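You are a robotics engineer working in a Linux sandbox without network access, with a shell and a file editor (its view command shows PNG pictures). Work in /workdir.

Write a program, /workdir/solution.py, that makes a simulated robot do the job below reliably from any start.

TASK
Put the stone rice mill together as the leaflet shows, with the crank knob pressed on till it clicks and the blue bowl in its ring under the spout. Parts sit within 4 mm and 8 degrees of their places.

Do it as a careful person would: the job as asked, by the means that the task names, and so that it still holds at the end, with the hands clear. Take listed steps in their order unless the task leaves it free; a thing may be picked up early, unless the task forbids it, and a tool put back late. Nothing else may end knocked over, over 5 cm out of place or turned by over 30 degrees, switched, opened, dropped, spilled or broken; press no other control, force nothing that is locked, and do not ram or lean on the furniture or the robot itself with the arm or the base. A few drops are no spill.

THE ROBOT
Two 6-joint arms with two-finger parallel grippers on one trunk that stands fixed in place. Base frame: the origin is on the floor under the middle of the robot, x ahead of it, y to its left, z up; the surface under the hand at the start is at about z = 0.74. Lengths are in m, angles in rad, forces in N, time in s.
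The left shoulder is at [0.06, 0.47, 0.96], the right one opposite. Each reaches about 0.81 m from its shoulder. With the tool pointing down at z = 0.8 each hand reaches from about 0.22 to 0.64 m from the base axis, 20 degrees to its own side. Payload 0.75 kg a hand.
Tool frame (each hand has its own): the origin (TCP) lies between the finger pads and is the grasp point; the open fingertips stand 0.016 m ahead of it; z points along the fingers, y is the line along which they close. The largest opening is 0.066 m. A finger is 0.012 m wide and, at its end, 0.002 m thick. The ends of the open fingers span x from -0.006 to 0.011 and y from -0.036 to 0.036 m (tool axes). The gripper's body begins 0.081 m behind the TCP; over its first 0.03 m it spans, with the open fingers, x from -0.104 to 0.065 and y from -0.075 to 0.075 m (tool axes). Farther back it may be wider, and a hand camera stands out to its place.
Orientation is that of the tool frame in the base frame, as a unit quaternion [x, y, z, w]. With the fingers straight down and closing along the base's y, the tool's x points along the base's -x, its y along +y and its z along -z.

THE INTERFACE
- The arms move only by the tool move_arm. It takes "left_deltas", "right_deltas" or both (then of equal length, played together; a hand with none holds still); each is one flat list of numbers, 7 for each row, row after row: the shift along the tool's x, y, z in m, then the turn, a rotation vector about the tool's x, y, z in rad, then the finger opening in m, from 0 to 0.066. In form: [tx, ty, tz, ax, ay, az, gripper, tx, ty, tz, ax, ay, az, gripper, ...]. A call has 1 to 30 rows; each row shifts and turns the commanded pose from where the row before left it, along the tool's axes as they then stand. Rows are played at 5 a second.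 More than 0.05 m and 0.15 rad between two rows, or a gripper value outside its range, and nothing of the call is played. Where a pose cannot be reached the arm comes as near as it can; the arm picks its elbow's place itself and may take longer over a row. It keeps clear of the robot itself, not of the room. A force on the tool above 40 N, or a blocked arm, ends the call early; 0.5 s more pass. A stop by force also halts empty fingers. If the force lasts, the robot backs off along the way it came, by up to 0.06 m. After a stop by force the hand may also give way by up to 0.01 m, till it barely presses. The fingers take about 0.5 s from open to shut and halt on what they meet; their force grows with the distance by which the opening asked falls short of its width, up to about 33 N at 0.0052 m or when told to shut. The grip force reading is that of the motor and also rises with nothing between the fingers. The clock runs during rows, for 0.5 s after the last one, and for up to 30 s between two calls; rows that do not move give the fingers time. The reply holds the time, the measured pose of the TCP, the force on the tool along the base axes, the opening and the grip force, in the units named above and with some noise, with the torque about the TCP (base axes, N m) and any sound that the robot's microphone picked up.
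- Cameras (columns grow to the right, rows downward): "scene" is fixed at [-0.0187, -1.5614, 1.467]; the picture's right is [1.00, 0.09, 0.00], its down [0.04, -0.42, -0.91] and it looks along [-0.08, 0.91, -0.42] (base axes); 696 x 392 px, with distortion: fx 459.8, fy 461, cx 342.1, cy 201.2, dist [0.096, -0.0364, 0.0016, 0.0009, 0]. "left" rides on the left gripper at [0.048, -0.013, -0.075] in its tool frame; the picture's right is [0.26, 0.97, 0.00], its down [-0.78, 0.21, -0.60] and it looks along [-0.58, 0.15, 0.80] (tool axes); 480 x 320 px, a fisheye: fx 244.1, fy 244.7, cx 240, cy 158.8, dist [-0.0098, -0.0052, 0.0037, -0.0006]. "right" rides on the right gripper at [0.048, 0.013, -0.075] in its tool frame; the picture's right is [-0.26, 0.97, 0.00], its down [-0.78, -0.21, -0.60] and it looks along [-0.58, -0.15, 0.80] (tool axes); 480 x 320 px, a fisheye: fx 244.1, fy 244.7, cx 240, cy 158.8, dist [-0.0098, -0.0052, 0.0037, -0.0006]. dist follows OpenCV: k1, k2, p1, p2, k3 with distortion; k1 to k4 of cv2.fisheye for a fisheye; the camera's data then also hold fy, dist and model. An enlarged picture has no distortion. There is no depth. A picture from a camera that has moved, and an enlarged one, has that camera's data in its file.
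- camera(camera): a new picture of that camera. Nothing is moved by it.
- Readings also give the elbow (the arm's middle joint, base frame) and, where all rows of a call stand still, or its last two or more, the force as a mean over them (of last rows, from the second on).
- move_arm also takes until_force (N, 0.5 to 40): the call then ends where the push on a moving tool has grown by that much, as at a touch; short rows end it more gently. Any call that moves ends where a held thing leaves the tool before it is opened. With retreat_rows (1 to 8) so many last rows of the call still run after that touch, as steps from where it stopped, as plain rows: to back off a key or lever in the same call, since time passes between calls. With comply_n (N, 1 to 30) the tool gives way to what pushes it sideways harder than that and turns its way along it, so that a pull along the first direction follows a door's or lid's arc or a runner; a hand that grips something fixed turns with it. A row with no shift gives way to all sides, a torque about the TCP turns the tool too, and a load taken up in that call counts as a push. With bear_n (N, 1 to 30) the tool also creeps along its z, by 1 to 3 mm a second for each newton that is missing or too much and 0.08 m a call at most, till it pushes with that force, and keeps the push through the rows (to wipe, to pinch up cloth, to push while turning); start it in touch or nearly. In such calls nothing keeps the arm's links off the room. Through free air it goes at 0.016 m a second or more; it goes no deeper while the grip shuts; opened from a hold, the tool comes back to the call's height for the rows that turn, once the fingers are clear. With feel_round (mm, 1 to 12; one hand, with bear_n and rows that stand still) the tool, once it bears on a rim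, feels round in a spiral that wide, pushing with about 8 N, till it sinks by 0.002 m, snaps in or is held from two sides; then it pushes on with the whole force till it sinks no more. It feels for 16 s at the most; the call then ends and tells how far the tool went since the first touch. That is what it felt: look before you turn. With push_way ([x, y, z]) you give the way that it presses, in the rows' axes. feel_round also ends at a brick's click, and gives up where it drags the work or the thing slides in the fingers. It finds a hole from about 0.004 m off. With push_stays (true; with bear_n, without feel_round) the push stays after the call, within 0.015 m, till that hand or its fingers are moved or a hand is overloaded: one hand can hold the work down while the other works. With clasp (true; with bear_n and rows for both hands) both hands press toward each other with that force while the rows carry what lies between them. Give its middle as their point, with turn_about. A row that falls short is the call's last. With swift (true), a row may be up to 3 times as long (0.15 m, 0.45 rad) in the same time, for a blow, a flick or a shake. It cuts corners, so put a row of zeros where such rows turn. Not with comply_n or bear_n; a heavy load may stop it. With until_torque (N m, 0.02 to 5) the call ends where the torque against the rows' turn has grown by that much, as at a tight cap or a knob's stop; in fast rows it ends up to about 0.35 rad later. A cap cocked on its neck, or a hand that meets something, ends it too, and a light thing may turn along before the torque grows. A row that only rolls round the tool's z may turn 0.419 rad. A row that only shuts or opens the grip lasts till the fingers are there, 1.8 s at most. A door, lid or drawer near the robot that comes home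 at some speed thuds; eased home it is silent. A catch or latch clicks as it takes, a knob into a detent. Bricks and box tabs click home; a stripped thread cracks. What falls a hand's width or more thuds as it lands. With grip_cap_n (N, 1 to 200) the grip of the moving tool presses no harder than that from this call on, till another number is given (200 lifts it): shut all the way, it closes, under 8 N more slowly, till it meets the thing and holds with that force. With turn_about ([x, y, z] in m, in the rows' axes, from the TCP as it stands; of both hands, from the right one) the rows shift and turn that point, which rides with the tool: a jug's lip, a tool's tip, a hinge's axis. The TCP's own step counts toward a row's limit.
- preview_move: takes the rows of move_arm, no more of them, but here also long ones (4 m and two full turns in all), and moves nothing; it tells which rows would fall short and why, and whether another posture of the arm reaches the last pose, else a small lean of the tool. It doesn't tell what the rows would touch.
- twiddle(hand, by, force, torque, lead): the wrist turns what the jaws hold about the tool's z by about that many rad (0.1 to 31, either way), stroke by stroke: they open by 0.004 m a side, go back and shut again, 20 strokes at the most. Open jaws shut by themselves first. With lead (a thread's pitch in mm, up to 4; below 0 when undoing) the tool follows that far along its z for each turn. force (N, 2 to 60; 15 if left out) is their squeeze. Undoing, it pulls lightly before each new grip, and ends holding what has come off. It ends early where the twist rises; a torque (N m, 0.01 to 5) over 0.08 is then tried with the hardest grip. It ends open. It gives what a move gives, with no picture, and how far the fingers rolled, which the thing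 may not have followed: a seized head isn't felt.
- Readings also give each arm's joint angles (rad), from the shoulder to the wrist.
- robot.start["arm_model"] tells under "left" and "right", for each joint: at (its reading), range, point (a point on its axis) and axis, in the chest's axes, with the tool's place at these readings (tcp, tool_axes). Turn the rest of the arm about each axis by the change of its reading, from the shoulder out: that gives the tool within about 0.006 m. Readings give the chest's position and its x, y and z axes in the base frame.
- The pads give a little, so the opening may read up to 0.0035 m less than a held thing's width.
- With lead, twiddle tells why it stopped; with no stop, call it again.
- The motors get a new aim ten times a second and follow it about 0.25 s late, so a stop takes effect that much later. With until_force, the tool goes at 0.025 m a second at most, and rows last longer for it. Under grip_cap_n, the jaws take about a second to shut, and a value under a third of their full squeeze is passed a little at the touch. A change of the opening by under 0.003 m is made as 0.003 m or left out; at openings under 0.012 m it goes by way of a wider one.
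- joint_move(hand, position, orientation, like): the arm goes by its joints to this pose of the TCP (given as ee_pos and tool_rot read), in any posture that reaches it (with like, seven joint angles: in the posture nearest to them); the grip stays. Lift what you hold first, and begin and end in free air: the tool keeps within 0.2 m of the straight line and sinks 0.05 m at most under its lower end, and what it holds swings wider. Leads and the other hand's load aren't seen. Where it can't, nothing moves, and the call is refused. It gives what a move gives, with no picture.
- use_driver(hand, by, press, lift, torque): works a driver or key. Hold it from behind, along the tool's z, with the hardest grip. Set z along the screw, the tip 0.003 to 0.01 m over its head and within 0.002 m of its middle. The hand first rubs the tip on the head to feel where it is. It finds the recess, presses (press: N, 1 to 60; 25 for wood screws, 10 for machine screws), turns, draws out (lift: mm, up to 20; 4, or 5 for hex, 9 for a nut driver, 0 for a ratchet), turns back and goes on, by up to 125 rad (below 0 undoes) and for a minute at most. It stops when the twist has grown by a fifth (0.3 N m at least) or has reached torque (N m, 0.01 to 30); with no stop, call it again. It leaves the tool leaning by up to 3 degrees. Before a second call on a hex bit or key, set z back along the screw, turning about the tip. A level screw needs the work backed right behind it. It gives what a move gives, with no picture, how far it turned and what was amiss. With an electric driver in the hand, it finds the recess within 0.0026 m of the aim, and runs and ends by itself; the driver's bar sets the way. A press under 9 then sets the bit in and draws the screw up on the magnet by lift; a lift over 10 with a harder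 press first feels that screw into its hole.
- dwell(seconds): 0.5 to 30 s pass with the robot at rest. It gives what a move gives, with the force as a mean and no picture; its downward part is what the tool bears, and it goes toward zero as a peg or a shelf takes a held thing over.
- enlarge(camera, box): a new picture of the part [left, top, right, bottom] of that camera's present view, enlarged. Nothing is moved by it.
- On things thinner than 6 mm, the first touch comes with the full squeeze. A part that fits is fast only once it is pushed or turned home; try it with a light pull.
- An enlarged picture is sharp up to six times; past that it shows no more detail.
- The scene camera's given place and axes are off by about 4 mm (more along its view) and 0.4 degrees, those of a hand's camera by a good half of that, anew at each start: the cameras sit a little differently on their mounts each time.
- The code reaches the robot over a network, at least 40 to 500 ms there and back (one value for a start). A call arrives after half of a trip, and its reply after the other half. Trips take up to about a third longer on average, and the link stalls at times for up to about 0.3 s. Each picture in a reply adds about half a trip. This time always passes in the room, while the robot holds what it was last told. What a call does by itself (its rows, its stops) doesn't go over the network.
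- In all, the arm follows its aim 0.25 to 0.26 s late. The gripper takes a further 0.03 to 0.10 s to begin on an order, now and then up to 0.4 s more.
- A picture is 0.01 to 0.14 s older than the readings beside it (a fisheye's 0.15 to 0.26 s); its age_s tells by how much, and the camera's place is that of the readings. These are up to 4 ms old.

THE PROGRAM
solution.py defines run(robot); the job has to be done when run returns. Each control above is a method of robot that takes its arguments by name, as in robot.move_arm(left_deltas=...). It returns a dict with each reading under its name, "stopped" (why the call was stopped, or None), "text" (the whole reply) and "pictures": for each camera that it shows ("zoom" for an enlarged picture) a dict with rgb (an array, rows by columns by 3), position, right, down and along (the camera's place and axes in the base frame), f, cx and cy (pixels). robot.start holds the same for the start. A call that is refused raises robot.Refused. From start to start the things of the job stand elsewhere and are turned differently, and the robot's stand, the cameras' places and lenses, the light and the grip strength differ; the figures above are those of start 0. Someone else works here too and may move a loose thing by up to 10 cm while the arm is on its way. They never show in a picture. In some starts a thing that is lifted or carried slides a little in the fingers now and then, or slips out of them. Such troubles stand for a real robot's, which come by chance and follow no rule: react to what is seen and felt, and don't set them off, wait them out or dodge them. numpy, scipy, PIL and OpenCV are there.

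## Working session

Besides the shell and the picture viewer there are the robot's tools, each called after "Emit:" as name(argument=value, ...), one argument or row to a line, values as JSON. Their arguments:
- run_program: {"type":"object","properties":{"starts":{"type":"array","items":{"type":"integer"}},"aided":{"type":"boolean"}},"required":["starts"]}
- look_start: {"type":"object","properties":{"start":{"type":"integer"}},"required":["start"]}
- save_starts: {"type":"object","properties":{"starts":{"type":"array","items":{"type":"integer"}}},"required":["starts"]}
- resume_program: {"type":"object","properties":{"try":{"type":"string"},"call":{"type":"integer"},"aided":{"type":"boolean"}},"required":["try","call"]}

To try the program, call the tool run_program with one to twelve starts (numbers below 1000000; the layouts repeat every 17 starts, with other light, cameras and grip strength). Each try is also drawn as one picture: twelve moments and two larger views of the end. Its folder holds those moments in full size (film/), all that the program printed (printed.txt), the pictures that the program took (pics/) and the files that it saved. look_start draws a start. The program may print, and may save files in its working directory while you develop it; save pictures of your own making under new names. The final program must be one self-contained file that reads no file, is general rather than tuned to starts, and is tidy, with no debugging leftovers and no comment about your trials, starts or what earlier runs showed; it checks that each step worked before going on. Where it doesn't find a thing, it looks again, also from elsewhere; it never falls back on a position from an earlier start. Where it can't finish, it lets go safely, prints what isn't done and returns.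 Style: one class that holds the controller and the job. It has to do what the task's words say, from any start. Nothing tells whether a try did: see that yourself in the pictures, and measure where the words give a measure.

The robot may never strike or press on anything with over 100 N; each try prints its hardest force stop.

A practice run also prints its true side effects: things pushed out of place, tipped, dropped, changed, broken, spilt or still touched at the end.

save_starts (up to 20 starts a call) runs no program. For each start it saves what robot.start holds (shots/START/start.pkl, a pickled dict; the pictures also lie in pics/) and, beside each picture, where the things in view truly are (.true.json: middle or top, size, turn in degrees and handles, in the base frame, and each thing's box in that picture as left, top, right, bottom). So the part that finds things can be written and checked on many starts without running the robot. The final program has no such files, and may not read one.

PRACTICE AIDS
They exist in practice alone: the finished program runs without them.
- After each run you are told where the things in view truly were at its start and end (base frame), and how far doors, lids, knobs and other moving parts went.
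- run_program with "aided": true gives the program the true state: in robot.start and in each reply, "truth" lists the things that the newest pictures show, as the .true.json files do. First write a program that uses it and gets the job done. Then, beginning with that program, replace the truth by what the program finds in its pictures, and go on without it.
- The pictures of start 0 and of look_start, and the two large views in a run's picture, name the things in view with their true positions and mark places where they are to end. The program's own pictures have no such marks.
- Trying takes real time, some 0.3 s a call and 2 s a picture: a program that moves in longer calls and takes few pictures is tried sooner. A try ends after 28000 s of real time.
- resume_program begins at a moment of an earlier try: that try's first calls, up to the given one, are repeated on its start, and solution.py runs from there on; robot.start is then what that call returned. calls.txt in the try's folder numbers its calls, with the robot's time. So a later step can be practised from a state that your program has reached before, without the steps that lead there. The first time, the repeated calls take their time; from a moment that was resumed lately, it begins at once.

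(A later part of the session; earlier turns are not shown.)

```bash
cd /workdir; cat src/e_planning.py
```

```text
# ---------------------------------------------------------------- planning

SIGHT = unit(np.array([-0.48, 0.0, 0.88]))  # the hand camera's clearest way, between the fingers
CAMERA = np.array([0.048, 0.0, -0.075])
WIDE_OPEN = 0.066
FINGER_TIP = 16.5 * MM
CARRY_COST = 1.2
FINGER_SKIN = np.r_[[(x * MM, y * MM, FINGER_TIP) for x in (-3.5, 7.5) for y in (0, 2)], skin(finger(1, 0), 9 * MM)]
LOW_POINTS = np.array([(x * MM, 0, z * MM, 1) for x, z in ((-3.5, 16.5), (7.5, 16.5), (-106, -88), (65, -70))])
LOW_MARGINS = np.array([0, 0, 6.8, 6.8]) * MM
BODY_SKIN = skin(GRIPPER_BODY, 18 * MM)
FOREARM_SHAPE = [block((-40, 40), (-40, 40), (-340, 40))]
WRIST_SHAPE = [block((-40, 40), (-40, 40), (-220, -160))]


def gripper_points(opening):
    one = FINGER_SKIN + opening / 2 * Y
    return np.r_[one, one * [1, -1, 1], BODY_SKIN]


def gripper_body(T, opening):
    return Record(shape=finger(1, opening) + finger(-1, opening) + GRIPPER_BODY + WRIST_SHAPE, pose=T)


def arm_bodies(hand, T, opening):
    return [gripper_body(T, opening), Record(shape=FOREARM_SHAPE, pose=arm_frames(hand, joints(hand, T))[1])]


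def clearance(hand, poses, opening, bodies, load=None, limit=0.03):
    """Room around the arm and its load at each tool pose, beyond a margin that grows up the hand."""
    points = gripper_points(opening)
    margins = np.minimum(0.07 * (FINGER_TIP - points[:, 2]), 10 * MM)
    if load is not None:
        points, margins = np.r_[points, load], np.r_[margins, np.zeros(len(load))]
    room = (distance(bodies, apply(poses, points), limit + 10 * MM) - margins).min(-1)
    elbow, wrist, tool = (origin(T) for T in arm_frames(hand, joints(hand, poses)))
    links = np.concatenate([np.linspace(elbow, wrist, 8), np.linspace(wrist, 0.7 * wrist + 0.3 * tool, 3)])
    return np.minimum(room, distance(bodies, links, limit + 0.05).min(0) - 0.05)


def strain(hand, poses):
    """Cost of the arm's posture at each pose; infinite out of reach."""
    q = joints(hand, poses)
    cost = 0.3 * abs(q[..., 3]) + 0.15 * abs(q[..., 5]) + 6 * np.maximum(0.95 - q[..., 2], 0) ** 2
    return np.where(joint_room(q) > 0, cost + 3 * np.maximum(0.25 - joint_room(q), 0), np.inf)


def viewpoints(hand, target, options):
    """Tool poses that look at the target, for rows of (distance, bearing, elevation, roll).

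    The bearing counts from the way from the shoulder to the target.
    """
    reach, bearing, elevation, roll = np.transpose(options)
    line = spin(Z, heading(target - SHOULDER[hand]) + bearing) @ spin(Y, np.pi / 2 + elevation) @ spin(Z, roll)
    return shift(target) @ line @ shift(-np.multiply.outer(reach, Z)) @ turn_onto(SIGHT, Z) @ shift(-CAMERA)


def straight(start, end, step=5 * MM):
    """Poses along a straight line, without the first."""
    motion = gap(start, end)
    count = int(max(norm(motion[3:]) / step, norm(motion[:3]) / (5 * step))) + 1
    return twist(np.outer(np.arange(1, count + 1) / count, motion), origin(start)) @ start


def sweep(hand, start, end):
    """Poses along which the joints turn evenly while the tool's height changes evenly."""
    a, b = joints(hand, start), joints(hand, end)
    count = int(max(abs(b - a).max() / 0.06, norm(origin(end) - origin(start)) / 0.012)) + 1
    shares = np.arange(1, count + 1)[:, None] / count
    poses = forward(hand, a + shares * (b - a))
    level = poses.copy()
    level[:, 2, 3] = start[2, 3] + shares[:, 0] * (end[2, 3] - start[2, 3])
    return level if joint_room(joints(hand, level)).min() > -0.1 else poses


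def raised(hand, T, height, drawn_in=0.0):
    """The pose lifted to a height and drawn toward the shoulder, further if reach demands it."""
    inward = unit((SHOULDER[hand] - origin(T)) * [1, 1, 0])
    poses = shift(max(height - T[2, 3], 0) * Z + np.outer(drawn_in + np.arange(0, 0.2, 0.005), inward)) @ T
    return poses[np.argmax(joint_room(joints(hand, poses)) > 0)]


def hoisted(hand, path):
    """The path changed for a load that the shoulder can hold but not lift.

    The load stays level and swings outward on the elbow wherever the shoulder would have to rise.
    """
    level = turn_onto(rotate(path, path[0, 2, :3]), Z) @ shift(-origin(path)) @ path
    wrist = origin(path) - HAND_LENGTH * path[:, :3, 2] - SHOULDER[hand]
    wrist[:, 2] += HAND_LENGTH * (path[:, 2, 2] - level[:, 2, 2])
    shoulder = joints(hand, path)[:, 1]
    elbow = rotate(spin(Y, np.maximum.accumulate(np.minimum(shoulder, max(shoulder[[0, -1]])))), UPPER_ARM)
    reach = elbow[:, 0] + np.sqrt(np.maximum(FOREARM ** 2 - (wrist[:, 2] - elbow[:, 2]) ** 2, 0))
    wrist[:, :2] *= (reach / norm(wrist[:, :2]))[:, None]
    return shift(SHOULDER[hand] + wrist) @ level @ shift(HAND_LENGTH * Z)


def route(hand, start, end, opening, bodies, part=None):
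    """The lowest way between two tool poses that keeps the arm and its part clear of the bodies, or None."""
    best, most_spare = None, -np.inf
    load, heavy = part and apply(part.in_hand, part.skin), part and part.weight
    ends = clearance(hand, np.array([start, end]), opening, bodies, load)
    floor = min(start[2, 3], end[2, 3])
    detours = [(0, swing) for swing in (0, 0.1, -0.1, 0.2, -0.2, 0.35)] if heavy else [(0, 0), (0.06, 0), (0.14, 0)]
    for height, (drawn_in, swing) in product((0, 0.03, 0.06, 0.1, 0.14, 0.17, 0.2, 0.25, 0.32), detours):
        if floor + height > 1.25:
            break
        a, b = (raised(hand, T, floor + height, drawn_in) for T in (start, end))
        a = twist(np.r_[swing * np.sign(SHOULDER[hand][1]) * Z, 0, 0, 0], SHOULDER[hand]) @ a
        path = np.concatenate([[start], straight(start, a, 0.012), sweep(hand, a, b), straight(b, end, 0.012)])
        path = hoisted(hand, path) if heavy else path
        q = joints(hand, path)
        if joint_room(q).min() < min(joint_room(q[0]), 0) - 0.1 or heavy and q[:, 2].min() < min(0.7, *q[[0, -1], 2]) - 0.08:
            continue
        tight = np.minimum(*(room - 1 * MM + 0.15 * norm(origin(path) - origin(T)) for room, T in zip(ends, (start, end))))
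        room = clearance(hand, path, opening, bodies, load)
        spare = (room - np.minimum(tight, 18 * MM)).min()
        if spare > 0:
            return path
        if spare > most_spare and (room - np.minimum(tight, 5 * MM)).min() > -2 * MM:
            best, most_spare = path, spare
    return best


def posture_cost(hand, poses, place):
    """Cost of working at each tool pose and of coming down to it, with no obstacle but the place's floor."""
    lean = np.arccos(np.clip(-poses[..., 2, 2], -1, 1))
    room = (poses[..., 2, :] @ LOW_POINTS.T - LOW_MARGINS).min(-1) - place.floor
    cost = np.full(lean.shape, np.inf)
    fair = (lean < 61 * DEG) & (abs(poses[..., 2, 1]) < 0.25) & (room > 0)
    if fair.any():
        cost[fair] = (0.5 * lean[fair] ** 2 + lean[fair] ** 4 + 0.5 * np.maximum(poses[fair][:, 2, 0], 0)
                      + np.maximum(strain(hand, poses[fair]), strain(hand, shift(place.lift * Z) @ poses[fair])))
    return cost + place.costs, cramp(room)


def cramp(room):
    return np.where(room > 0.3 * MM, 0.8 * np.clip(1 - room / (6 * MM), 0, 1) ** 2, np.inf)


def best_hold(hand, part, place, grasp, bodies):
    """The cheapest clear way to hold the part by the grasp at the place: its cost, tool pose and opening."""
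    poses = place.poses @ grasp
    costs, least_cramp = posture_cost(hand, poses, place)
    best = Record(cost=np.inf)
    for i, (extra, charge) in product(np.argsort(costs), ((24 * MM, 0.0), (12 * MM, 0.2))):
        if costs[i] + least_cramp[i] + charge < best.cost - 0.05:
            opening = min(part.grasps.width + extra, WIDE_OPEN)
            way = shift(np.outer([0, 0.012, 0.03], Z)) @ poses[i]
            room = clearance(hand, way, opening, [*bodies, changed(part, pose=place.poses[i])], limit=6 * MM).min()
            cost = costs[i] + max(cramp(room), least_cramp[i]) + charge
            if cost < best.cost:
                best = Record(cost=cost, hand=hand, tool=poses[i], pose=place.poses[i], opening=opening)
    return best


def resting_place(part, pose, cost=0.0, dragged=False):
    return Record(poses=pose @ part.likenesses, costs=cost, lift=0.05, seat=False, dragged=dragged,
                  floor=apply(pose, part.skin)[:, 2].min())


def free_places(part, board, bodies):
    """Ways to set the part down on the board, at a few roomy spots within reach."""
    spots = apply(board.pose, grid(span(0.37, 0.015), span(0.14, 0.015), [0]))
    blockers = [changed(body, shape=body.shape[1:]) if body is board else body for body in bodies]
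    room = distance(blockers, spots + np.array([[[0, 0, 0.01]], [[0, 0, 0.05]]]), 0.13).min(0)
    worth = np.minimum(room, part.shape[0].radius + 0.05)
    anchors = [(0.3, 0), (0.33, 0.13), (0.33, -0.13), (0.42, 0.33), (0.42, -0.33), (0.5, 0.2), (0.5, -0.2)]
    anchors += [middle_of(part)[:2]]
    places = []
    for spot in spots[list({(worth - 0.4 * norm(spots[:, :2] - anchor)).argmax() for anchor in anchors})]:
        for rest in part.rests:
            lying = abs(rest[2, 2]) < 0.7
            for yaw in np.arange(0, 360, 20) * DEG if lying or not part.round else [0.0]:
                pose = shift(spot) @ spin(Z, yaw) @ rest
                gap_left = distance(blockers, apply(pose, part.skin) + 0.02 * Z * [[[0]], [[1]]], 0.02).min()
                if gap_left > 8 * MM:
                    places.append(resting_place(part, pose, 1.5 * lying + 40 * (0.02 - gap_left)))
    return places


def drag_places(part, bodies):
    """Ways to turn a heavy part where it rests, and to draw it toward an arm, without lifting it."""
    spot = origin(part.pose)
    inward = min(((shoulder - spot) * [1, 1, 0] for shoulder in SHOULDER.values()), key=norm)
    places = []
    for pull, yaw in product((0, 0.04, 0.08, 0.12), span(100, 20) * DEG):
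        pose = twist(np.r_[yaw * Z, pull * unit(inward)], spot) @ part.pose
        points = apply(straight(part.pose, pose, 0.03), part.skin) + 8 * MM * Z
        if supported(origin(pose), bodies) and distance(bodies, points, 0.01).min() > 5 * MM:
            places.append(resting_place(part, pose, 4 * pull + 0.2 * abs(yaw), dragged=True))
    return places


def can_hoist(part, leg, bodies):
    """Whether there is a way for a heavy part along the leg."""
    hand, load = leg.take.hand, changed(part, in_hand=inverse(leg.take.tool) @ leg.take.pose)
    start = hoisted(hand, shift(np.outer([0, 0.012], Z)) @ leg.take.tool)[1]
    end = shift(leg.place.lift * Z) @ leg.leave.tool
    return leg.place.dragged or route(hand, start, end, part.grasps.width, bodies, load) is not None


def plan_carry(part, places, bodies):
    """First leg of the cheapest chain of carries from the first place to a seat: how to take the part and leave it.

    The chain is sought with costs that leave out the obstacles, which are then looked at only along it.
    """
    grasps, (seats, dragged) = part.grasps.poses, np.array([(place.seat, place.dragged) for place in places]).T
    holds, extra = list(product(HANDS, grasps)), np.tile(part.grasps.costs, 2)
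    table = extra + [np.concatenate([sum(posture_cost(hand, place.poses @ grasps[:, None], place)).min(1)
                                     for hand in HANDS]) for place in places]
    taking, bringing = (np.array([np.concatenate([joints(hand, shift(up * place.lift * Z) @ place.poses[0] @ grasps)[:, 1]
                                                  for hand in HANDS]) for place in places]) for up in (0, 1))
    spots, checked = np.array([origin(place.poses[0]) for place in places]), {}
    while True:
        reached, chains = np.r_[0, np.full(len(places) - 1, np.inf)], [[] for _ in places]
        pending = ~seats
        while pending.any() and reached[pending].min() + CARRY_COST + table[seats].min() < reached[seats].min():
            source = np.where(pending, reached, np.inf).argmin()
            pending[source] = False
            usable = np.flatnonzero(table[source] < np.inf)
            totals = reached[source] + CARRY_COST + table[source, usable] + table[:, usable]
            if part.weight:  # the shoulder may only sink while it bears the part
                totals[np.where(dragged[:, None], source > 0, bringing[:, usable] < taking[source, usable] + 0.02)] = np.inf
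            for p in np.flatnonzero(totals.min(1, initial=np.inf) < reached):
                k = usable[totals[p].argmin()]
                reached[p], chains[p] = totals[p].min(), chains[source] + [(source, k), (p, k)]
        end = np.where(seats, reached, np.inf).argmin()
        chain = chains[end]
        unchecked = [link for link in chain if link not in checked]
        if not chain:
            return None
        if not unchecked:
            legs = [Record(cost=reached[end], take=checked[a], leave=checked[b], place=places[b[0]])
                    for a, b in zip(chain[::2], chain[1::2])]
            blocked = [i for i, leg in enumerate(legs) if part.weight and not can_hoist(part, leg, bodies)]
            if not blocked:
                return legs[0]
            p, k = chain[max(1, 2 * blocked[0])]
            table[np.ix_(norm(spots - spots[p]) < 0.01, [hand == holds[k][0] for hand, _ in holds])] += np.inf
        for p, k in unchecked:
            checked[p, k] = best_hold(holds[k][0], part, places[p], holds[k][1], bodies)
            table[p, k] = checked[p, k].cost + extra[k]


def pokes(tip):
    """Tool poses of all leans that put the shut fingertips at the point."""
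    bearing, tilt, roll = grid(np.arange(0, 360, 15), np.arange(0, 60, 5), [0, 90, -90]).T * DEG
    return shift(tip) @ spin(Z, bearing) @ spin(Y, np.pi - tilt) @ spin(Z, roll) @ shift([-2 * MM, 0, -FINGER_TIP])


def bar_pokes(sign):
    """Tool poses in the stone's frame at which the shut fingers push its bar round, and their costs."""
    touches, costs = [], []
    for x, z in ((82, 42), (55, 46), (-42, 46)):
        poses, side = pokes(np.array([x, 0, z]) * MM), -sign * np.sign(x)
        points = apply(poses, skin(finger(1, 0) + finger(-1, 0), 3 * MM))
        nearest = np.where(points[..., 2] < 60 * MM, side * points[..., 1], np.inf).min(1)
        touches += list((shift(np.outer(13 * MM - nearest, side * Y)) @ poses)[nearest > -14 * MM])
        costs += [60 / abs(x)] * (len(touches) - len(costs))
    return np.array(touches), np.array(costs)


def best_poke(touches, costs, poses, bodies):
    """The cheapest hand and touch that serve at all the poses of a part and that are clear at the first."""
    place = Record(floor=0.0, costs=costs, lift=0.02)
    costs = np.array([sum(posture_cost(hand, poses[:, None] @ touches, place)).max(0) for hand in HANDS])
    for h, k in zip(*np.unravel_index(np.argsort(costs, axis=None)[:np.isfinite(costs).sum()], costs.shape)):
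        if clearance(HANDS[h], shift(np.outer([0, 0.015, 0.03], Z)) @ poses[0] @ touches[k], 0.0, bodies).min() > 2.5 * MM:
            return HANDS[h], touches[k]
    raise RuntimeError('there is no way to bring the fingertips there')
```

```bash
cd /workdir; sed -n 1,380p src/f_job.py
```

```text
# ----------------------------------------------------------------- the job

SURE, PLAUSIBLE = 0.48, 0.25  # scores of a part that has been sighted
SAG = 5 * MM  # how far a hand hangs below its aim, midway between the bounds that friction sets


class MillAssembler:
    """Controls both arms and does the job. A step that does not work out raises RuntimeError."""

    def __init__(self, robot):
        self.robot = robot
        self.readings = dict(robot.start)
        self.lens = {hand: robot.start['pictures'][hand] for hand in HANDS}
        self.mount, self.bias = {}, dict.fromkeys(HANDS, 0.0)
        for hand in HANDS:  # the cameras' places are the reference; the tools' readings lie a little off it
            read, camera = self.read_pose(hand), self.told_pose(self.lens[hand])
            self.mount[hand] = shift(MOUNT[hand]) @ turn(rotation_vector(inverse(read) @ camera))
            self.bias[hand] = apply(read, MOUNT[hand]) - origin(camera)
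        self.aim = {hand: self.read_pose(hand) for hand in HANDS}
        self.opening = dict.fromkeys(HANDS, WIDE_OPEN)
        self.load = dict.fromkeys(HANDS, 0.0)  # upward force that each hand is to bring up
        self.lead = dict.fromkeys(HANDS, 0.0)  # how far the joints' aims lie ahead for that
        self.errors = {hand: np.zeros(12) for hand in HANDS}  # six of the joints, six of the camera's mount
        self.white = {hand: np.ones(3) for hand in HANDS}
        self.table = Record(shape=[block((150, 1000), (-1000, 1000), (-40, 0))], pose=shift(0.74 * Z))
        self.mill = Record(shape=MILL, pose=None)
        self.board = Record(shape=BOARD, pose=None)
        self.leaflet = Record(shape=LEAFLET, pose=None)
        self.parts = {part.name: part for part in leaflet_parts()}
        self.held = {hand: None for hand in HANDS}
        self.clicked = False

    # ---- readings

    def read_pose(self, hand):
        rotation = Rotation.from_quat(self.readings[hand + '_tool_rot']).as_rotvec()
        return shift(np.array(self.readings[hand + '_ee_pos']) - self.bias[hand]) @ turn(rotation)

    @staticmethod
    def told_pose(picture):
        axes = Rotation.from_matrix(np.c_[picture['right'], picture['down'], picture['along']])
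        return shift(picture['position']) @ turn(axes.as_rotvec())

    def corrected(self, hand, T):
        """The true tool pose for one as read."""
        return forward(hand, joints(hand, T) + self.errors[hand][:6])

    def tool(self, hand):
        return self.corrected(hand, self.read_pose(hand))

    def camera_on(self, hand, tool):
        return tool @ self.mount[hand] @ twist(self.errors[hand][6:], np.zeros(3))

    def width(self, hand):
        return self.readings[hand + '_gripper_width']

    # ---- moving

    def play(self, hand, poses):
        """Sends the hand through the true poses, one row each."""
        q = joints(hand, np.array(poses))
        leads = self.load[hand] * jacobian(hand, q)[..., 5] / STIFFNESS
        aims, self.lead[hand] = forward(hand, q + leads - self.errors[hand][:6]), leads[-1]
        for first in range(0, len(aims), 30):
            rows = []
            for aim in aims[first:first + 30]:
                step = inverse(self.aim[hand]) @ aim
                motion = np.r_[origin(step), rotation_vector(step)]
                motion = (motion / max(1, norm(motion[:3]) / 0.049, norm(motion[3:]) / 0.148)).round(6)
                self.aim[hand] = self.aim[hand] @ shift(motion[:3]) @ turn(motion[3:])
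                rows += [*motion.tolist(), self.opening[hand]]
            self.readings.update(self.robot.move_arm(**{hand + '_deltas': rows}))
            self.clicked |= bool(re.search(r'heard.*(click|snap)', self.readings['text'], re.IGNORECASE))
            if self.readings['stopped']:
                self.aim[hand], self.lead[hand] = self.read_pose(hand), 0.0
                raise RuntimeError(f"the {hand} arm was stopped: {self.readings['stopped']}")
            if norm(origin(self.aim[hand]) - origin(self.read_pose(hand))) > 0.09:
                self.pin_aim(hand, shift(2 * SAG * Z) @ self.read_pose(hand))
                raise RuntimeError(f'the {hand} arm fell short of its way')

    def pin_aim(self, hand, aim):
        """Gives the robot the hand's aim outright, so that it is again the one that is reckoned with here."""
        try:
            self.readings.update(self.robot.joint_move(
                hand=hand, position=origin(aim).tolist(), like=self.readings[hand + '_joint angles'],
                orientation=Rotation.from_matrix(aim[:3, :3]).as_quat().tolist()))
            self.aim[hand], self.lead[hand] = aim, 0.0
        except self.robot.Refused:
            pass

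    def aimed(self, hand):
        return forward(hand, joints(hand, self.aim[hand]) + self.errors[hand][:6] - self.lead[hand])

    def follow(self, hand, path, speed):
        """Goes along a dense path at up to speed metres a row, easing in and out."""
        path = np.concatenate([[self.aimed(hand)], path])
        steps = inverse(path[:-1]) @ path[1:]
        effort = np.maximum(norm(origin(steps)) / speed, norm(rotation_vector(steps)) / min(4 * speed, 0.12))
        marks = np.r_[0, np.cumsum(effort + 1e-9)]
        count = int(marks[-1] + 1.5) + 1
        pace = np.minimum(np.minimum(np.arange(1, count + 1), np.arange(count, 0, -1)) / 2.5, 1)
        places = np.interp(np.cumsum(pace) / pace.sum() * marks[-1], marks, np.arange(len(path)))
        index = np.minimum(places.astype(int), len(steps) - 1)
        shares = (places - index)[:, None]
        poses = path[index] @ shift(shares * origin(steps[index])) @ turn(shares * rotation_vector(steps[index]))
        self.play(hand, [*poses, path[-1]])

    def things(self, *without):
        """Everything on the table whose place is known."""
        bodies = [self.table, Record(shape=STAND, pose=np.eye(4)), self.mill, self.board, self.leaflet, *self.parts.values()]
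        skipped = [*without, *self.held.values()]
        return [body for body in bodies if body.pose is not None and not any(body is s for s in skipped)]

    def obstacles(self, hand):
        return self.things() + arm_bodies(other(hand), self.tool(other(hand)), self.width(other(hand)))

    def travel(self, hand, goal):
        part = self.held[hand]
        path = route(hand, self.tool(hand), goal, max(self.width(hand), self.opening[hand]), self.obstacles(hand), part)
        if path is None:
            raise RuntimeError(f'the {hand} arm has no clear way')
        self.follow(hand, shift(SAG * Z) @ path, 0.04 if not part else 0.008 if part.weight else 0.03)

    def foot(self, hand):
        """The point that the hand is steered by, in the tool's frame: the held part's foot, or the tool's origin."""
        return origin(self.held[hand].in_hand) if self.held[hand] else np.zeros(3)

    def miss(self, hand, goal):
        """The motion about the foot that is left until the tool is at the goal."""
        return gap(self.tool(hand) @ shift(self.foot(hand)), goal @ shift(self.foot(hand)))

    def steer(self, hand, goal, advance, gain=0.7, way=-Z):
        """One small step along the way that also makes up for the error across it; gives the distance left.

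        Near the goal the wrist takes over the corrections from the shoulder, whose friction swallows small ones.
        """
        part, error = self.held[hand], self.miss(hand, goal)
        left = error[3:] @ way
        error[3:] -= left * way
        rates = jacobian(hand, joints(hand, self.tool(hand)), self.foot(hand)).T
        ahead = np.linalg.solve(rates, np.r_[0, 0, 0, advance * way])
        bearable = np.array([0.5 * DEG, 0.5 * DEG, (5 if part and part.round else 1) * DEG, 0.1 * MM, 0.1 * MM, 0.1 * MM])
        easy = np.array([0.03, 0.004 + max(left, 0), 0.03, 0.05, 0.05, 0.05]) if way[2] else np.ones(6)
        least = [-1, -ahead[1] if part and part.weight else -1, -1, -1, -1, -1]
        step = lsq_linear(np.r_[rates / bearable[:, None], np.diag(1 / easy)], np.r_[gain * error / bearable, np.zeros(6)],
                          (least, 1), 'bvls').x
        self.play(hand, [forward(hand, joints(hand, self.aimed(hand)) + ahead + step)])
        return self.miss(hand, goal)[3:] @ way

    def lag(self, hand):
        return origin(self.aimed(hand)) - origin(self.tool(hand)) - SAG * Z

    def approach(self, hand, goal, way=-Z):
        """Comes to the pose in ever shorter steps, which keeps the joints sliding and the hand on its line."""
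        left = self.miss(hand, goal)[3:] @ way
        while left > 0.7 * MM:
            left = self.steer(hand, goal, np.clip((left - 5 * MM) / 2, 1.5 * MM, 9 * MM), way=way)
            if self.lag(hand) @ way > 30 * MM:
                raise RuntimeError(f'the {hand} hand met something on its way')

    def press(self, hand, goal, push, gain=0.0):
        """Goes on down until the tool has fallen behind its aim by the push; gives its height over the goal."""
        left, behind = -self.miss(hand, goal)[5], 0.0
        while behind < push and left > -6 * MM:
            step = np.clip(left / 6, 2 * MM, 4 * MM)
            before, left = left, self.steer(hand, goal, step, gain)
            behind = max(0.0, behind + 0.8 * step - (before - left))
        return left

    def wiggle(self, hand, radius):
        """Circles the aim sideways, which frees a part that sticks."""
        angles = np.arange(1, 17) * np.pi / 3
        radii = radius * np.minimum(np.minimum(np.arange(1, 17), np.arange(15, -1, -1)) / 4, 1)
        self.play(hand, shift(np.c_[radii * np.cos(angles), radii * np.sin(angles), 0 * radii]) @ self.aimed(hand))

    def bear_down(self, hand):
        """Presses straight down, harder and harder, until a click is heard or the hand slips."""
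        aim, height = self.aimed(hand), self.tool(hand)[2, 3]
        for force in range(4, 25, 2):
            if self.clicked or self.tool(hand)[2, 3] < height - 8 * MM:
                break
            self.load[hand] = -force
            self.play(hand, [aim] * 2)
        self.load[hand] = 0.0
        self.play(hand, [aim] * 2)

    def rise(self, hand, height):
        """Goes up by at least the height."""
        start, part = self.aimed(hand), self.held[hand]
        path = straight(start, raised(hand, start, self.tool(hand)[2, 3] + height + 3 * SAG))
        if part and part.weight:
            self.follow(hand, hoisted(hand, np.r_[[start], path]), 0.006)
        else:
            self.follow(hand, path, 0.012)

    def set_fingers(self, hand, opening):
        self.opening[hand] = opening
        self.play(hand, [self.aimed(hand)])

    def park(self, hand):
        """Draws the arm back to its own side."""
        side = np.sign(SHOULDER[hand][1])
        goal = shift([0.31, 0.42 * side, 1.08]) @ spin(Z, -0.2 * side) @ spin(Y, np.pi)
        if norm(origin(self.tool(hand)) - origin(goal)) > 0.03:
            self.travel(hand, goal)
            self.pin_aim(hand, self.aim[hand])

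    # ---- looking

    def look(self, hand, point, size):
        """An enlarged picture around the point, about size metres across there."""
        lens = self.lens[hand]
        local = apply(inverse(self.camera_on(hand, self.tool(hand))), point)
        middle = np.array([lens['cx'], lens['cy']]) + lens['f'] * angle_between(local, Z) * unit(local[:2])
        half = np.clip(lens['f'] * np.arctan(size / 2 / norm(local)), 36, 155)
        middle = np.clip(middle, half, np.array(lens['rgb'].shape[1::-1]) - half)
        box = np.r_[middle - half, middle + half].round().astype(int).tolist()
        picture = self.robot.enlarge(camera=hand, box=box)['pictures']['zoom']
        read = self.told_pose(picture) @ inverse(self.mount[hand])
        tool = self.corrected(hand, read)
        fingers = Record(shape=finger(1, self.width(hand)) + finger(-1, self.width(hand)), pose=tool)
        return Record(hand=hand, read=read, tool=tool, pose=self.camera_on(hand, tool), directions={}, colours=None,
                      focal=np.array([picture['f'], picture.get('fy', picture['f'])]),
                      centre=np.array([picture['cx'], picture['cy']]), white=self.white[hand],
                      image=cv2.GaussianBlur(picture['rgb'].astype(np.float32) + 12, (0, 0), 0.7),
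                      blockers=[fingers, *arm_bodies(other(hand), self.tool(other(hand)), self.width(other(hand)))])

    def go_to_see(self, hand, target, options):
        """Moves to the first viewpoint that is within reach and clear; tells whether there was one."""
        poses = viewpoints(hand, target, np.array(options, float) * [1, DEG, DEG, DEG])
        poses = poses[strain(hand, poses) < 2]
        poses = poses[clearance(hand, poses, self.width(hand), self.obstacles(hand)) > 0.025]
        eyes = origin(self.camera_on(hand, poses))
        screens = arm_bodies(other(hand), self.tool(other(hand)), self.width(other(hand)))
        poses = poses[np.min([hit(body, eyes, target - eyes) for body in screens], axis=0) > 0.9]
        for T in poses[:3]:
            try:
                self.travel(hand, T)
                return True
            except RuntimeError:
                pass
        return False

    # ---- calibrating

    def find_mill(self, hand):
        """Looks for the mill base all over the table, from one place after another."""
        for y, bearing in ((0.05, 0), (-0.15, 15), (0.25, -15), (-0.3, -15), (0.4, 15)):
            target = np.array([0.52, y, 0.86])
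            if self.go_to_see(hand, target, [(d, bearing, e, 0) for e in (55, 45, 35) for d in (0.38, 0.42, 0.46)]):
                mill = spot_mill(self.look(hand, target, 0.7), self.table.pose[2, 3] + 12 * MM)
                if mill.match > 0.5:
                    self.mill.pose = shift(origin(mill.pose) * [1, 1, 0] + (self.table.pose[2, 3] + 12 * MM) * Z) \
                        @ spin(Z, heading(mill.pose[:3, 0]))
                    return
        raise RuntimeError('the mill base was not found')

    def calibrate(self):
        """Learns the errors of the joints and camera mounts from views of the mill base."""
        sightings = []
        self.park('right')
        self.find_mill('left')
        for hand in HANDS:
            self.park(other(hand))
            stations = [(0, 50, 0), (35, 40, 35), (30, 65, -35), (-10, 30, -40), (-35, 45, 30), (-30, 65, -30),
                        (0, 28, 0), (0, 68, 40), (15, 50, 0), (-15, 55, 10), (20, 32, -15), (-20, 35, 15)]
            count = 0
            for i, (bearing, elevation, roll) in enumerate(stations):
                target = apply(self.mill.pose, [0.02, 0, 0.1])
                options = [(d, bearing * k, elevation * k + 35 * (1 - k), roll)
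                           for k in (1, 0.75, 0.5, 0.25) for d in ((0.26, 0.3, 0.35, 0.4), (0.34, 0.4, 0.46))[i % 2]]
                if count < 8 and self.go_to_see(hand, target, options):
                    view = self.look(hand, target, 0.36)
                    mill = sight_mill(view, self.mill.pose, 0.04 if count > 1 else 0.16)
                    if mill.match > 0.5:
                        sightings.append((view, inverse(view.pose) @ mill.pose))
                        self.solve_errors(sightings)
                        count += 1
            if count < 5:
                raise RuntimeError(f'the {hand} arm could not be calibrated')
            self.white[hand] = np.median([bed_colour(*s) for s in sightings if s[0].hand == hand], axis=0)
        self.table.pose = shift((self.mill.pose[2, 3] - 12 * MM) * Z)

    def solve_errors(self, sightings):
        """Sets the arms' errors and the mill's place to what explains the sightings best."""
        expected = np.r_[[3 * DEG] * 6, [0.3 * DEG] * 3, 2 * MM, 2 * MM, 4 * MM]
        height = self.table.pose[2, 3] + 12 * MM
        by_hand = {hand: [(view.read, seen) for view, seen in sightings if view.hand == hand] for hand in HANDS}

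        def misfit(x):
            self.errors = {'left': x[:12], 'right': x[12:24]}
            self.mill.pose = shift(x[24:27]) @ spin(Z, x[27])
            terms = [x[:12] / expected, x[12:24] / expected, [(x[26] - height) / (2 * MM)]]
            for hand, pairs in by_hand.items():
                if pairs:
                    read, seen = np.swapaxes(pairs, 0, 1)
                    error = inverse(self.mill.pose) @ self.camera_on(hand, self.corrected(hand, read)) @ seen
                    terms += [rotation_vector(error).ravel() / (0.25 * DEG),
                              (apply(error, 0.1 * Z) - 0.1 * Z).ravel() / (0.6 * MM)]
            return np.concatenate(terms)

        guess = np.r_[self.errors['left'], self.errors['right'], origin(self.mill.pose), heading(self.mill.pose[:3, 0])]
        misfit(least_squares(misfit, guess, loss='soft_l1', x_scale=0.01, max_nfev=25).x)

    # ---- finding

    def visit(self, hand, target):
        """Takes a hand's camera to where it has a wide view of the target."""
        self.park(other(hand))
        return self.go_to_see(hand, target, [(d, 0, e, 0) for e in (65, 55, 45, 35) for d in (0.36, 0.42)])

    def find_board(self):
        """Finds the board from views of both its ends; the leaflet stands behind it."""
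        views = []
        for hand in HANDS[::-1]:
            for x, y in ((0.58, 0.36), (0.38, 0.33)):
                target = np.array([x, self.mill.pose[1, 3] + y * np.sign(SHOULDER[hand][1]), self.mill.pose[2, 3]])
                if self.visit(hand, target):
                    views.append(self.look(hand, target, 0.55))
        self.board.pose = self.leaflet.pose = spot_board(views, self.mill).pose

    def levels(self):
        """Heights of the top faces on which a part may rest."""
        return self.mill.pose[2, 3] + np.array([-12, 0, 11, 98, 112, 150]) * MM

    def scan(self, hand, target, size):
        """Looks around the target for the parts that are not well known, and closely at each likely spot."""
        wide, height = self.look(hand, target, size), self.mill.pose[2, 3]
        for part in sorted(self.parts.values(), key=lambda part: -part.radius):
            if part.score > SURE:
                continue
            known = [body for body in self.parts.values() if body.score > SURE] + [self.mill]
            points = [on_level(wide, pixel, height + 0.015) for pixel in colour_spots(wide, part, known, height)]
            points = [p for p in points if (abs(apply(inverse(self.board.pose), p)[:2] - [0, 0.02]) < [0.56, 0.3]).all()]
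            for point in points[:3]:
                view = self.look(hand, point, 3 * part.radius + 0.03)
                rivals = [rival for rival in self.parts.values() if rival is part or rival.score <= SURE
                          and rival.colours == part.colours]
                best = max((identify(rival, view, point, self.things(*rivals), self.levels()) for rival in rivals),
                           key=lambda body: body.score)
                if best.score > max(PLAUSIBLE, self.parts[best.name].score):
                    self.parts[best.name].pose, self.parts[best.name].score = best.pose, best.score
                if part.score > SURE:
                    break

    def survey(self):
        """Looks from one place after another until all loose parts are found."""
        stations = [(hand, x, y * np.sign(SHOULDER[hand][1]))
                    for places in (((-0.08, 0.28), (0.1, 0.3), (-0.12, 0.06)), ((-0.14, 0.42), (0.1, 0.46), (0.14, 0.1)),
                                   ((-0.2, 0.2), (0.0, 0.15), (-0.1, -0.15), (0.2, 0.3)))
                    for hand in HANDS for x, y in places]
        for number, (hand, x, y) in enumerate(stations):
            if all(part.score > (SURE if number < 12 else PLAUSIBLE) for part in self.parts.values()):
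                break
            target = origin(self.board.pose) + [x, y, 0]
            if self.visit(hand, target):
                self.scan(hand, target, 0.5)
        for part in self.parts.values():
            if part.pose is None:
                raise RuntimeError(f'the {part.name} was not found')
            part.score = 1.0

    def refresh(self, hand, part):
        """Takes a close look at a resting part; searches for it if it is no longer where it was."""
        point = middle_of(part)
        view = self.look(hand, point, 2.4 * part.radius + 0.04)
        body = changed(part)
        settle(body, [view], self.things(part), 10 * MM)
        if body.score < SURE:
            body = identify(part, view, point, self.things(part), self.levels())
        if body.score > PLAUSIBLE:
            part.pose = body.pose
        else:
            self.seek(part, point)

    def seek(self, part, point):
        """Searches for a part that is lost, first around the point."""
        part.pose, part.score = None, 0.0
```

```bash
cd /workdir; sed -n 381,760p src/f_job.py
```

```text
        for hand in sorted(HANDS, key=lambda hand: norm(SHOULDER[hand] - point)):
            if part.score <= SURE and self.visit(hand, point):
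                self.scan(hand, point, 0.35)
        self.survey()

    def review(self):
        """Makes sure, from where the arms are parked, that the things are still where they were."""
        for hand in HANDS:
            self.park(hand)
        self.survey()
        for part in self.parts.values():
            point, others = middle_of(part), self.things(part)
            hand = 'left' if point[1] > -0.03 else 'right'
            if not part.seated and self.faces(hand, point):
                view, body = self.look(hand, point, 3 * part.radius + 0.05), changed(part)
                if share_in_view(part, view, others) > 0.7:
                    settle(body, [view], others, 8 * MM)
                    if body.score < PLAUSIBLE:
                        self.seek(part, point)

    def faces(self, hand, point):
        """Whether the point lies well within the view of the hand's camera."""
        local = apply(inverse(self.camera_on(hand, self.tool(hand))), point)
        return (abs(angle_between(local, Z) * unit(local[:2])) < [0.85, 0.55]).all()

    def sight_load(self, hand, views, *targets):
        """Fits the held part, which may have slid in the fingers, and the bodies that it is to meet."""
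        part, tool = self.held[hand], views[0].tool
        others = self.things(*(target.source for target in targets))
        trials = []
        for reach in (0, 4 * MM, 14 * MM):
            load, *rest = trial = [changed(part, pose=tool @ part.in_hand), *map(changed, targets)]
            if reach:
                slides = grid([0], span(reach / 0.035, 2 * DEG), [0], span(reach, 1.5 * MM), [0], span(reach, 1.5 * MM))
                search(load, views, tool @ twist(slides, np.zeros(3)) @ inverse(tool), [*others, *rest], 4.0)
            for _ in range(2):
                fit([(load, slack(np.array([1, 3, 1]) * DEG, np.array([2, 1, 2]) * MM, tool)),
                     *((target, target.slack) for target in rest)], views, others)
            trials.append(trial)
            if load.match > (0.6 if reach else 0.75):
                break
        load, *rest = max(trials, key=lambda trial: trial[0].match)
        part.pose, part.match, part.in_hand = load.pose, load.match, inverse(tool) @ load.pose
        return rest

    # ---- carrying

    def seat_pose(self, part, parent):
        """Where the part belongs, given its parent; the stone's bar points away from the spout."""
        return shift(apply(parent.pose, part.mouth) - part.depth * Z) @ spin(Z, heading(-self.mill.pose[:3, 0]))

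    def parent(self, part):
        return self.parts.get(part.parent, self.mill)

    def seat_places(self, part):
        """The part's seat; the stone may be set on at any turn, since it can be turned on its pivot."""
        turns = spin(Z, np.arange(0, 360, 15 if part.round else 360) * DEG)
        return [Record(poses=self.seat_pose(part, self.parent(part)) @ spin(Z, yaw) @ turns, seat=True, dragged=False,
                       floor=0.0, costs=0.3 * (abs(yaw) + (yaw != 0)), lift=part.depth + (0.02 if part.weight else 0.03))
                for yaw in ([0.0] if part.round else np.arange(-180, 180, 5) * DEG)]

    def plan(self, part):
        """The next leg of the part's way: straight to its seat or, if that is awkward, to a spot on the board."""
        bodies, places = self.things(part), [resting_place(part, part.pose), *self.seat_places(part)]
        leg = plan_carry(part, places, bodies)
        if leg is None or leg.cost > 2.5 * CARRY_COST:
            places += free_places(part, self.board, bodies[2:]) + (drag_places(part, bodies) if part.weight else [])
            leg = plan_carry(part, places, bodies)
        if leg is None:
            raise RuntimeError(f'there is no way to carry the {part.name}')
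        return leg

    def pick(self, part, hold):
        """Takes hold of the part; tells whether it was still where the hold expects it."""
        hand, part.pose = hold.hand, hold.pose
        self.park(other(hand))
        self.opening[hand] = hold.opening
        top = apply(part.pose, part.skin)[:, 2].max()
        self.travel(hand, raised(hand, hold.tool, max(top + 0.03, hold.tool[2, 3] + 0.04)))
        self.refresh(hand, part)
        if (norm(middle_of(part) - apply(hold.pose, part.shape[0].middle)) > 12 * MM
                or angle_between(part.pose[:3, 2], hold.pose[:3, 2]) > 12 * DEG):
            return False
        part.pose = min(part.pose @ part.likenesses, key=lambda pose: norm(gap(pose, hold.pose)[:3]))
        self.approach(hand, part.pose @ inverse(hold.pose) @ hold.tool)
        self.set_fingers(hand, 0.0)
        planned = inverse(hold.tool) @ hold.pose
        off = inverse(self.tool(hand)) @ part.pose @ inverse(planned)
        slide = np.r_[rotation_vector(off), origin(off)] * [0, 1, 0, 1, 0, 1]  # the fingers take out the rest
        part.in_hand, self.held[hand] = twist(slide, np.zeros(3)) @ planned, part
        self.check_grip(hand)
        return True

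    def check_grip(self, hand):
        part = self.held[hand]
        if not -5 * MM < self.width(hand) - part.grasps.width < 3 * MM:
            raise RuntimeError(f'the {part.name} is not rightly in the fingers')

    def load_view(self, hand, camera, points):
        """A picture, by either hand's camera, that shows the held part and the points."""
        part = self.held[hand]
        points = np.r_[apply(self.tool(hand) @ part.in_hand, part.skin), points]
        middle = (points.min(0) + points.max(0)) / 2
        return self.look(camera, middle, max(0.11, 2 * norm(points - middle).max() + 0.02))

    def aligned(self, hand, pose):
        """The tool pose that brings the held part to the pose; a round part's turn about its axis is left as it is."""
        part = self.held[hand]
        now = self.tool(hand) @ part.in_hand
        if part.round:
            pose = shift(origin(pose)) @ turn_onto(now[:3, 2], pose[:3, 2]) @ shift(-origin(now)) @ now
        return pose @ inverse(part.in_hand)

    def release(self, hand, opening):
        """Eases the arm, lets go and draws the hand up and away."""
        part, tool = self.held[hand], self.tool(hand)
        self.load[hand] = 0.0
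        self.play(hand, [shift(2 * MM * Z) @ tool] * 2)
        part.pose, self.held[hand] = tool @ part.in_hand, None
        self.set_fingers(hand, opening)
        self.rise(hand, apply(part.pose, part.skin)[:, 2].max() - tool[2, 3] + 0.03)

    def watch(self, hand, target):
        """Sets the other hand's camera low beside the target; gives the hands whose cameras now see it."""
        options = [(d, b, e, 0) for d in (0.24, 0.3, 0.37, 0.44, 0.52) for e in (25, 35) for b in (0, 20, -20, 40, -40)]
        return [hand, other(hand)] if self.go_to_see(other(hand), target, options) else [hand]

    def set_down(self, hand, hold):
        """Stands or lays the held part on the board."""
        part = self.held[hand]
        self.travel(hand, shift(0.04 * Z) @ hold.tool)
        cameras = self.watch(hand, origin(hold.pose) + 0.04 * Z)
        self.check_grip(hand)
        self.sight_load(hand, [self.load_view(hand, camera, np.zeros((0, 3))) for camera in cameras])
        goal = self.aligned(hand, hold.pose)
        self.approach(hand, shift(4 * MM * Z) @ goal)
        self.press(hand, goal, 3 * MM)
        self.release(hand, hold.opening)
        part.pose = shift((origin(part.pose) - origin(hold.pose)) * [1, 1, 0]) @ hold.pose

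    def drag(self, hand, hold):
        """Slides the held part over the board, with half of its weight taken off."""
        self.load[hand] = self.held[hand].weight / 2
        self.follow(hand, shift(SAG * Z) @ straight(self.tool(hand), hold.tool), 0.004)
        self.release(hand, hold.opening)

    # ---- fitting

    def sight_seat(self, hand, cameras, pose):
        """Looks at the held part and its parent; gives the tool pose at which the part is seated."""
        part = self.held[hand]
        parent = self.parent(part)
        around = apply(parent.pose, part.mouth) + grid([-1, 1], [-1, 1], [0]) * (0.045 if parent is self.mill else 0.02)
        self.check_grip(hand)
        target, = self.sight_load(hand, [self.load_view(hand, camera, around) for camera in cameras],
                                  changed(parent, source=parent, slack=slack([0.3 * DEG, 0.3 * DEG, 1 * DEG], 1 * MM)))
        if min(part.match, target.match) < 0.3:
            raise RuntimeError(f'the {part.name} and its seat could not be lined up')
        return self.aligned(hand, shift(origin(self.seat_pose(part, target)) - origin(pose)) @ pose)

    def lower_in(self, hand, goal):
        """Lowers the held part into its seat by feel, and frees it where it sticks."""
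        part = self.held[hand]
        self.approach(hand, shift((part.depth - 0.5 * MM) * Z) @ goal)
        left, tries = self.press(hand, goal, 3 * MM), 0
        while left > 2 * MM and tries < 3:
            before = left
            self.wiggle(hand, (2 + tries) * MM)
            left = self.press(hand, goal, 1.5 * MM)
            tries = 0 if left < before - 2 * MM else tries + 1
        if part.name == 'knob' and left < part.depth - 2 * MM:
            self.bear_down(hand)

    def insert(self, hand, hold, lift):
        """Lines the held part up over its seat, lowers it in and lets go."""
        part = self.held[hand]
        aside = rotate(self.parent(part).pose, part.lead_in)
        self.travel(hand, shift(aside + (lift + SAG) * Z) @ hold.tool)
        cameras = self.watch(hand, origin(hold.pose) + part.depth * Z)
        goal = shift((part.depth + 12 * MM) * Z) @ self.sight_seat(hand, cameras, hold.pose)
        self.approach(hand, shift(aside) @ goal)
        if aside.any():
            self.approach(hand, goal, -unit(aside))
        self.lower_in(hand, self.sight_seat(hand, cameras, hold.pose))
        miss = self.miss(hand, self.sight_seat(hand, cameras, hold.pose))
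        if (miss[5] < -2 * MM or norm(miss[3:]) > 6 * MM) and not (part.name == 'knob' and self.clicked):
            raise RuntimeError(f'the {part.name} did not go in')
        self.release(hand, hold.opening)
        seat = self.seat_pose(part, self.parent(part))
        part.pose = seat @ spin(Z, heading(rotate(inverse(seat), part.pose[:3, 0])))
        self.confirm(part, cameras[-1])

    def confirm(self, part, hand):
        """Checks by sight that the part has stayed in its seat."""
        body, parent = changed(part), changed(self.parent(part))
        others = self.things(part, self.parent(part))
        view = self.look(hand, apply(parent.pose, part.mouth), 3 * part.radius + 0.06)
        heights = grid(span(3 * MM, 1 * MM), span(3 * MM, 1 * MM), np.arange(-3 * MM, part.depth, 1 * MM))
        search(body, [view], shift(heights), [parent, *others])
        fit([(body, slack(1 * DEG, 1 * MM)), (parent, slack(0.5 * DEG, 1 * MM))], [view], others)
        part.seated = body.match > 0.35 and (body.pose - self.seat_pose(part, parent))[2, 3] < 3.5 * MM
        if not part.seated:
            part.pose = body.pose
            raise RuntimeError(f'the {part.name} did not stay in its seat')

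    def press_knob(self):
        """Presses the knob, which sits on the pin, with shut fingers until it clicks."""
        knob = self.parts['knob']
        hand, touch = best_poke(pokes(21 * MM * Z), 0.0, shift(np.outer([0.02, 0], Z)) @ knob.pose, self.things())
        self.park(other(hand))
        self.opening[hand] = 0.0
        self.travel(hand, shift(0.04 * Z) @ knob.pose @ touch)
        body = changed(knob)
        views = [self.look(camera, middle_of(knob), 0.11) for camera in self.watch(hand, middle_of(knob))]
        fit([(body, slack(0, 2 * MM))], views, self.things(knob))
        self.approach(hand, shift(6 * MM * Z) @ body.pose @ touch)
        self.press(hand, body.pose @ touch, 3 * MM)
        self.bear_down(hand)
        self.rise(hand, 0.03)
        if not self.clicked:
            raise RuntimeError('the knob did not click')

    # ---- turning the stone

    def sight_stone(self, hand, reach):
        """Measures how the stone is turned on its pivot, with all that it carries; gives the turn that is left."""
        stone = self.parts['stone']
        view = self.look(hand, apply(stone.pose, [0.02, 0, 0.05]), 0.22)
        body, others = changed(stone), self.things(stone)
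        search(body, [view], twist(np.outer(span(reach, 1 * DEG), [0, 0, 1, 0, 0, 0]), origin(stone.pose)), others, 3.0)
        fit([(body, slack([0, 0, 2 * DEG], 1 * MM))], [view], others)
        if body.match < 0.3:
            raise RuntimeError('the stone is not where it should be')
        self.note_turn(heading(rotate(inverse(stone.pose), body.pose[:3, 0])))
        return heading(rotate(inverse(stone.pose), -self.mill.pose[:3, 0]))

    def note_turn(self, angle):
        motion = twist(np.r_[angle * Z, 0, 0, 0], origin(self.parts['stone'].pose))
        for part in self.parts.values():
            if part.seated and part.name not in ('peg', 'bush', 'bowl'):
                part.pose = motion @ part.pose

    def push_bar(self, angle):
        """Turns the stone by about the angle with shut fingers at its bar; gives the hand that did it."""
        stone, sign = self.parts['stone'], np.sign(angle)
        start, done, aim = stone.pose, -sign * 12 * DEG, angle - sign * 3 * DEG
        hand, touch = best_poke(*bar_pokes(sign), start @ spin(Z, [done, angle / 2, angle]), self.things())
        self.park(other(hand))
        self.opening[hand] = 0.0
        self.travel(hand, shift(0.03 * Z) @ start @ spin(Z, done) @ touch)
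        self.approach(hand, start @ spin(Z, done) @ touch)
        for _ in range(3):
            while sign * (aim - done) > 0.3 * DEG:
                pose = start @ spin(Z, done)
                way = sign * unit(np.cross(Z, origin(pose @ touch) - origin(pose)))
                step = np.clip(abs(aim - done) / 2, 0.7 * DEG, 6 * DEG) * norm(origin(touch)[:2])
                height = np.clip(self.miss(hand, pose @ touch)[5], -10 * MM, 3 * MM)  # friction holds the fingers
                self.steer(hand, shift(-height * Z) @ pose @ touch, step, way=way)
                done = wrap(heading(apply(inverse(start), origin(self.tool(hand)))) - heading(origin(touch)))
                if sign * done > 0:
                    self.note_turn(done - heading(rotate(inverse(start), stone.pose[:3, 0])))
                if self.lag(hand) @ way > 0.06:
                    raise RuntimeError('the stone does not turn')
            self.sight_stone(hand, 12 * DEG)
            aim = done + angle - heading(rotate(inverse(start), stone.pose[:3, 0]))
        self.play(hand, [shift(SAG * Z) @ start @ spin(Z, done - sign * 8 * DEG) @ inverse(start @ spin(Z, done)) @ self.tool(hand)])
        self.rise(hand, 0.04)
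        return hand

    def turn_stone(self, tolerance):
        """Turns the stone until its bar points away from the spout."""
        hand = min(HANDS, key=lambda hand: norm(SHOULDER[hand] - origin(self.mill.pose)))
        self.visit(hand, apply(self.parts['stone'].pose, 0.04 * Z))
        for _ in range(9):
            left = self.sight_stone(hand, 15 * DEG)
            if abs(left) < tolerance:
                return
            hand = self.push_bar(np.clip(left, -65 * DEG, 65 * DEG))
        raise RuntimeError('the stone could not be turned to its place')

    # ---- the whole job

    def still_holds(self, hand):
        """Whether the part is still in the fingers, by their opening and by sight."""
        part = self.held[hand]
        if self.width(hand) < part.grasps.width - 6 * MM:
            return False
        view = self.load_view(hand, hand, np.zeros((0, 3)))
        self.sight_load(hand, [view])
        return part.grasps.width > 6 * MM or rate(part, view, self.things()) > PLAUSIBLE

    def deliver(self, leg):
        """Takes the held part to the leg's end. If that keeps failing, a light part is put back to be taken anew."""
        hand, part = leg.take.hand, self.held[leg.take.hand]
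        self.load[hand] = part.weight
        for number in range(7 if part.weight else 4):
            try:
                self.rise(hand, (part.depth if number else 0.0) + (0.0 if part.weight else 0.03))
                self.check_grip(hand)
                if number == 3 and not part.weight:
                    return self.set_down(hand, leg.take)
                return self.insert(hand, leg.leave, leg.place.lift) if leg.place.seat else self.set_down(hand, leg.leave)
            except RuntimeError as trouble:
                if not self.held[hand] or not self.still_holds(hand):
                    raise
                print(f'Trying again: {trouble}.')
        raise RuntimeError(f'the {part.name} could not be brought to its place')

    def assemble(self, part):
        """Brings the part to its seat, leg by leg."""
        for _ in range(7):
            if part.seated:
                return
            self.review()
            leg = self.plan(part)
            if self.pick(part, leg.take):
                self.clicked &= part.name != 'knob'
                if leg.place.dragged:
                    self.drag(leg.take.hand, leg.leave)
                else:
                    self.deliver(leg)
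        raise RuntimeError(f'the {part.name} does not get to its seat')

    def let_go(self, hand):
        """Lowers what the hand holds onto whatever is below, opens the fingers and lifts the hand clear."""
        part = self.held[hand]
        if part and self.still_holds(hand):
            points = apply(self.tool(hand) @ part.in_hand, part.skin)
            drop = min(hit(body, points, -Z + 0 * points).min() for body in self.things())
            self.press(hand, shift(-min(drop, 0.3) * Z) @ self.tool(hand), 3 * MM)
        if part:
            self.release(hand, min(part.grasps.width + 0.02, WIDE_OPEN))
            part.pose, part.score = None, 0.0
        elif clearance(hand, self.tool(hand), self.width(hand), self.things()) < 0.02:
            self.load[hand] = 0.0
            self.rise(hand, 0.05)

    def clear_hands(self):
        """Leaves both hands empty and out of the way, as far as that can be done."""
        for step, hand in product((self.let_go, self.let_go, self.park, self.park), HANDS):
            try:
                step(hand)
            except (RuntimeError, self.robot.Refused) as trouble:
                print(f'While clearing the hands: {trouble}.')

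    def persist(self, step):
        """Does the step; after a trouble it clears the hands and tries again. Tells whether it worked."""
        for _ in range(5):
            try:
                step()
                return True
            except (RuntimeError, self.robot.Refused) as trouble:
                print(f'Trouble: {trouble}.')
                self.clear_hands()
        return False

    def steps(self):
        """The job's steps in their order, each with what it achieves."""
        yield 'calibrating on the mill base', self.calibrate
        yield 'finding the board', self.find_board
        for part in self.parts.values():
            yield f'fitting the {part.name}', partial(self.assemble, part)
            if part.name == 'stone':
                yield 'turning the stone to its place', partial(self.turn_stone, 1.2 * DEG)
            if part.name == 'knob':
                yield 'pressing the knob till it clicks', lambda: self.clicked or self.press_knob()
        yield 'checking the turn of the stone', partial(self.turn_stone, 1.8 * DEG)

    def run(self):
        steps = list(self.steps())
        while steps and self.persist(steps[0][1]):
            steps.pop(0)
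        self.clear_hands()
        print(f"Not done: {', '.join(name for name, _ in steps)}." if steps else 'The mill is put together.')


def run(robot):
    MillAssembler(robot).run()
```

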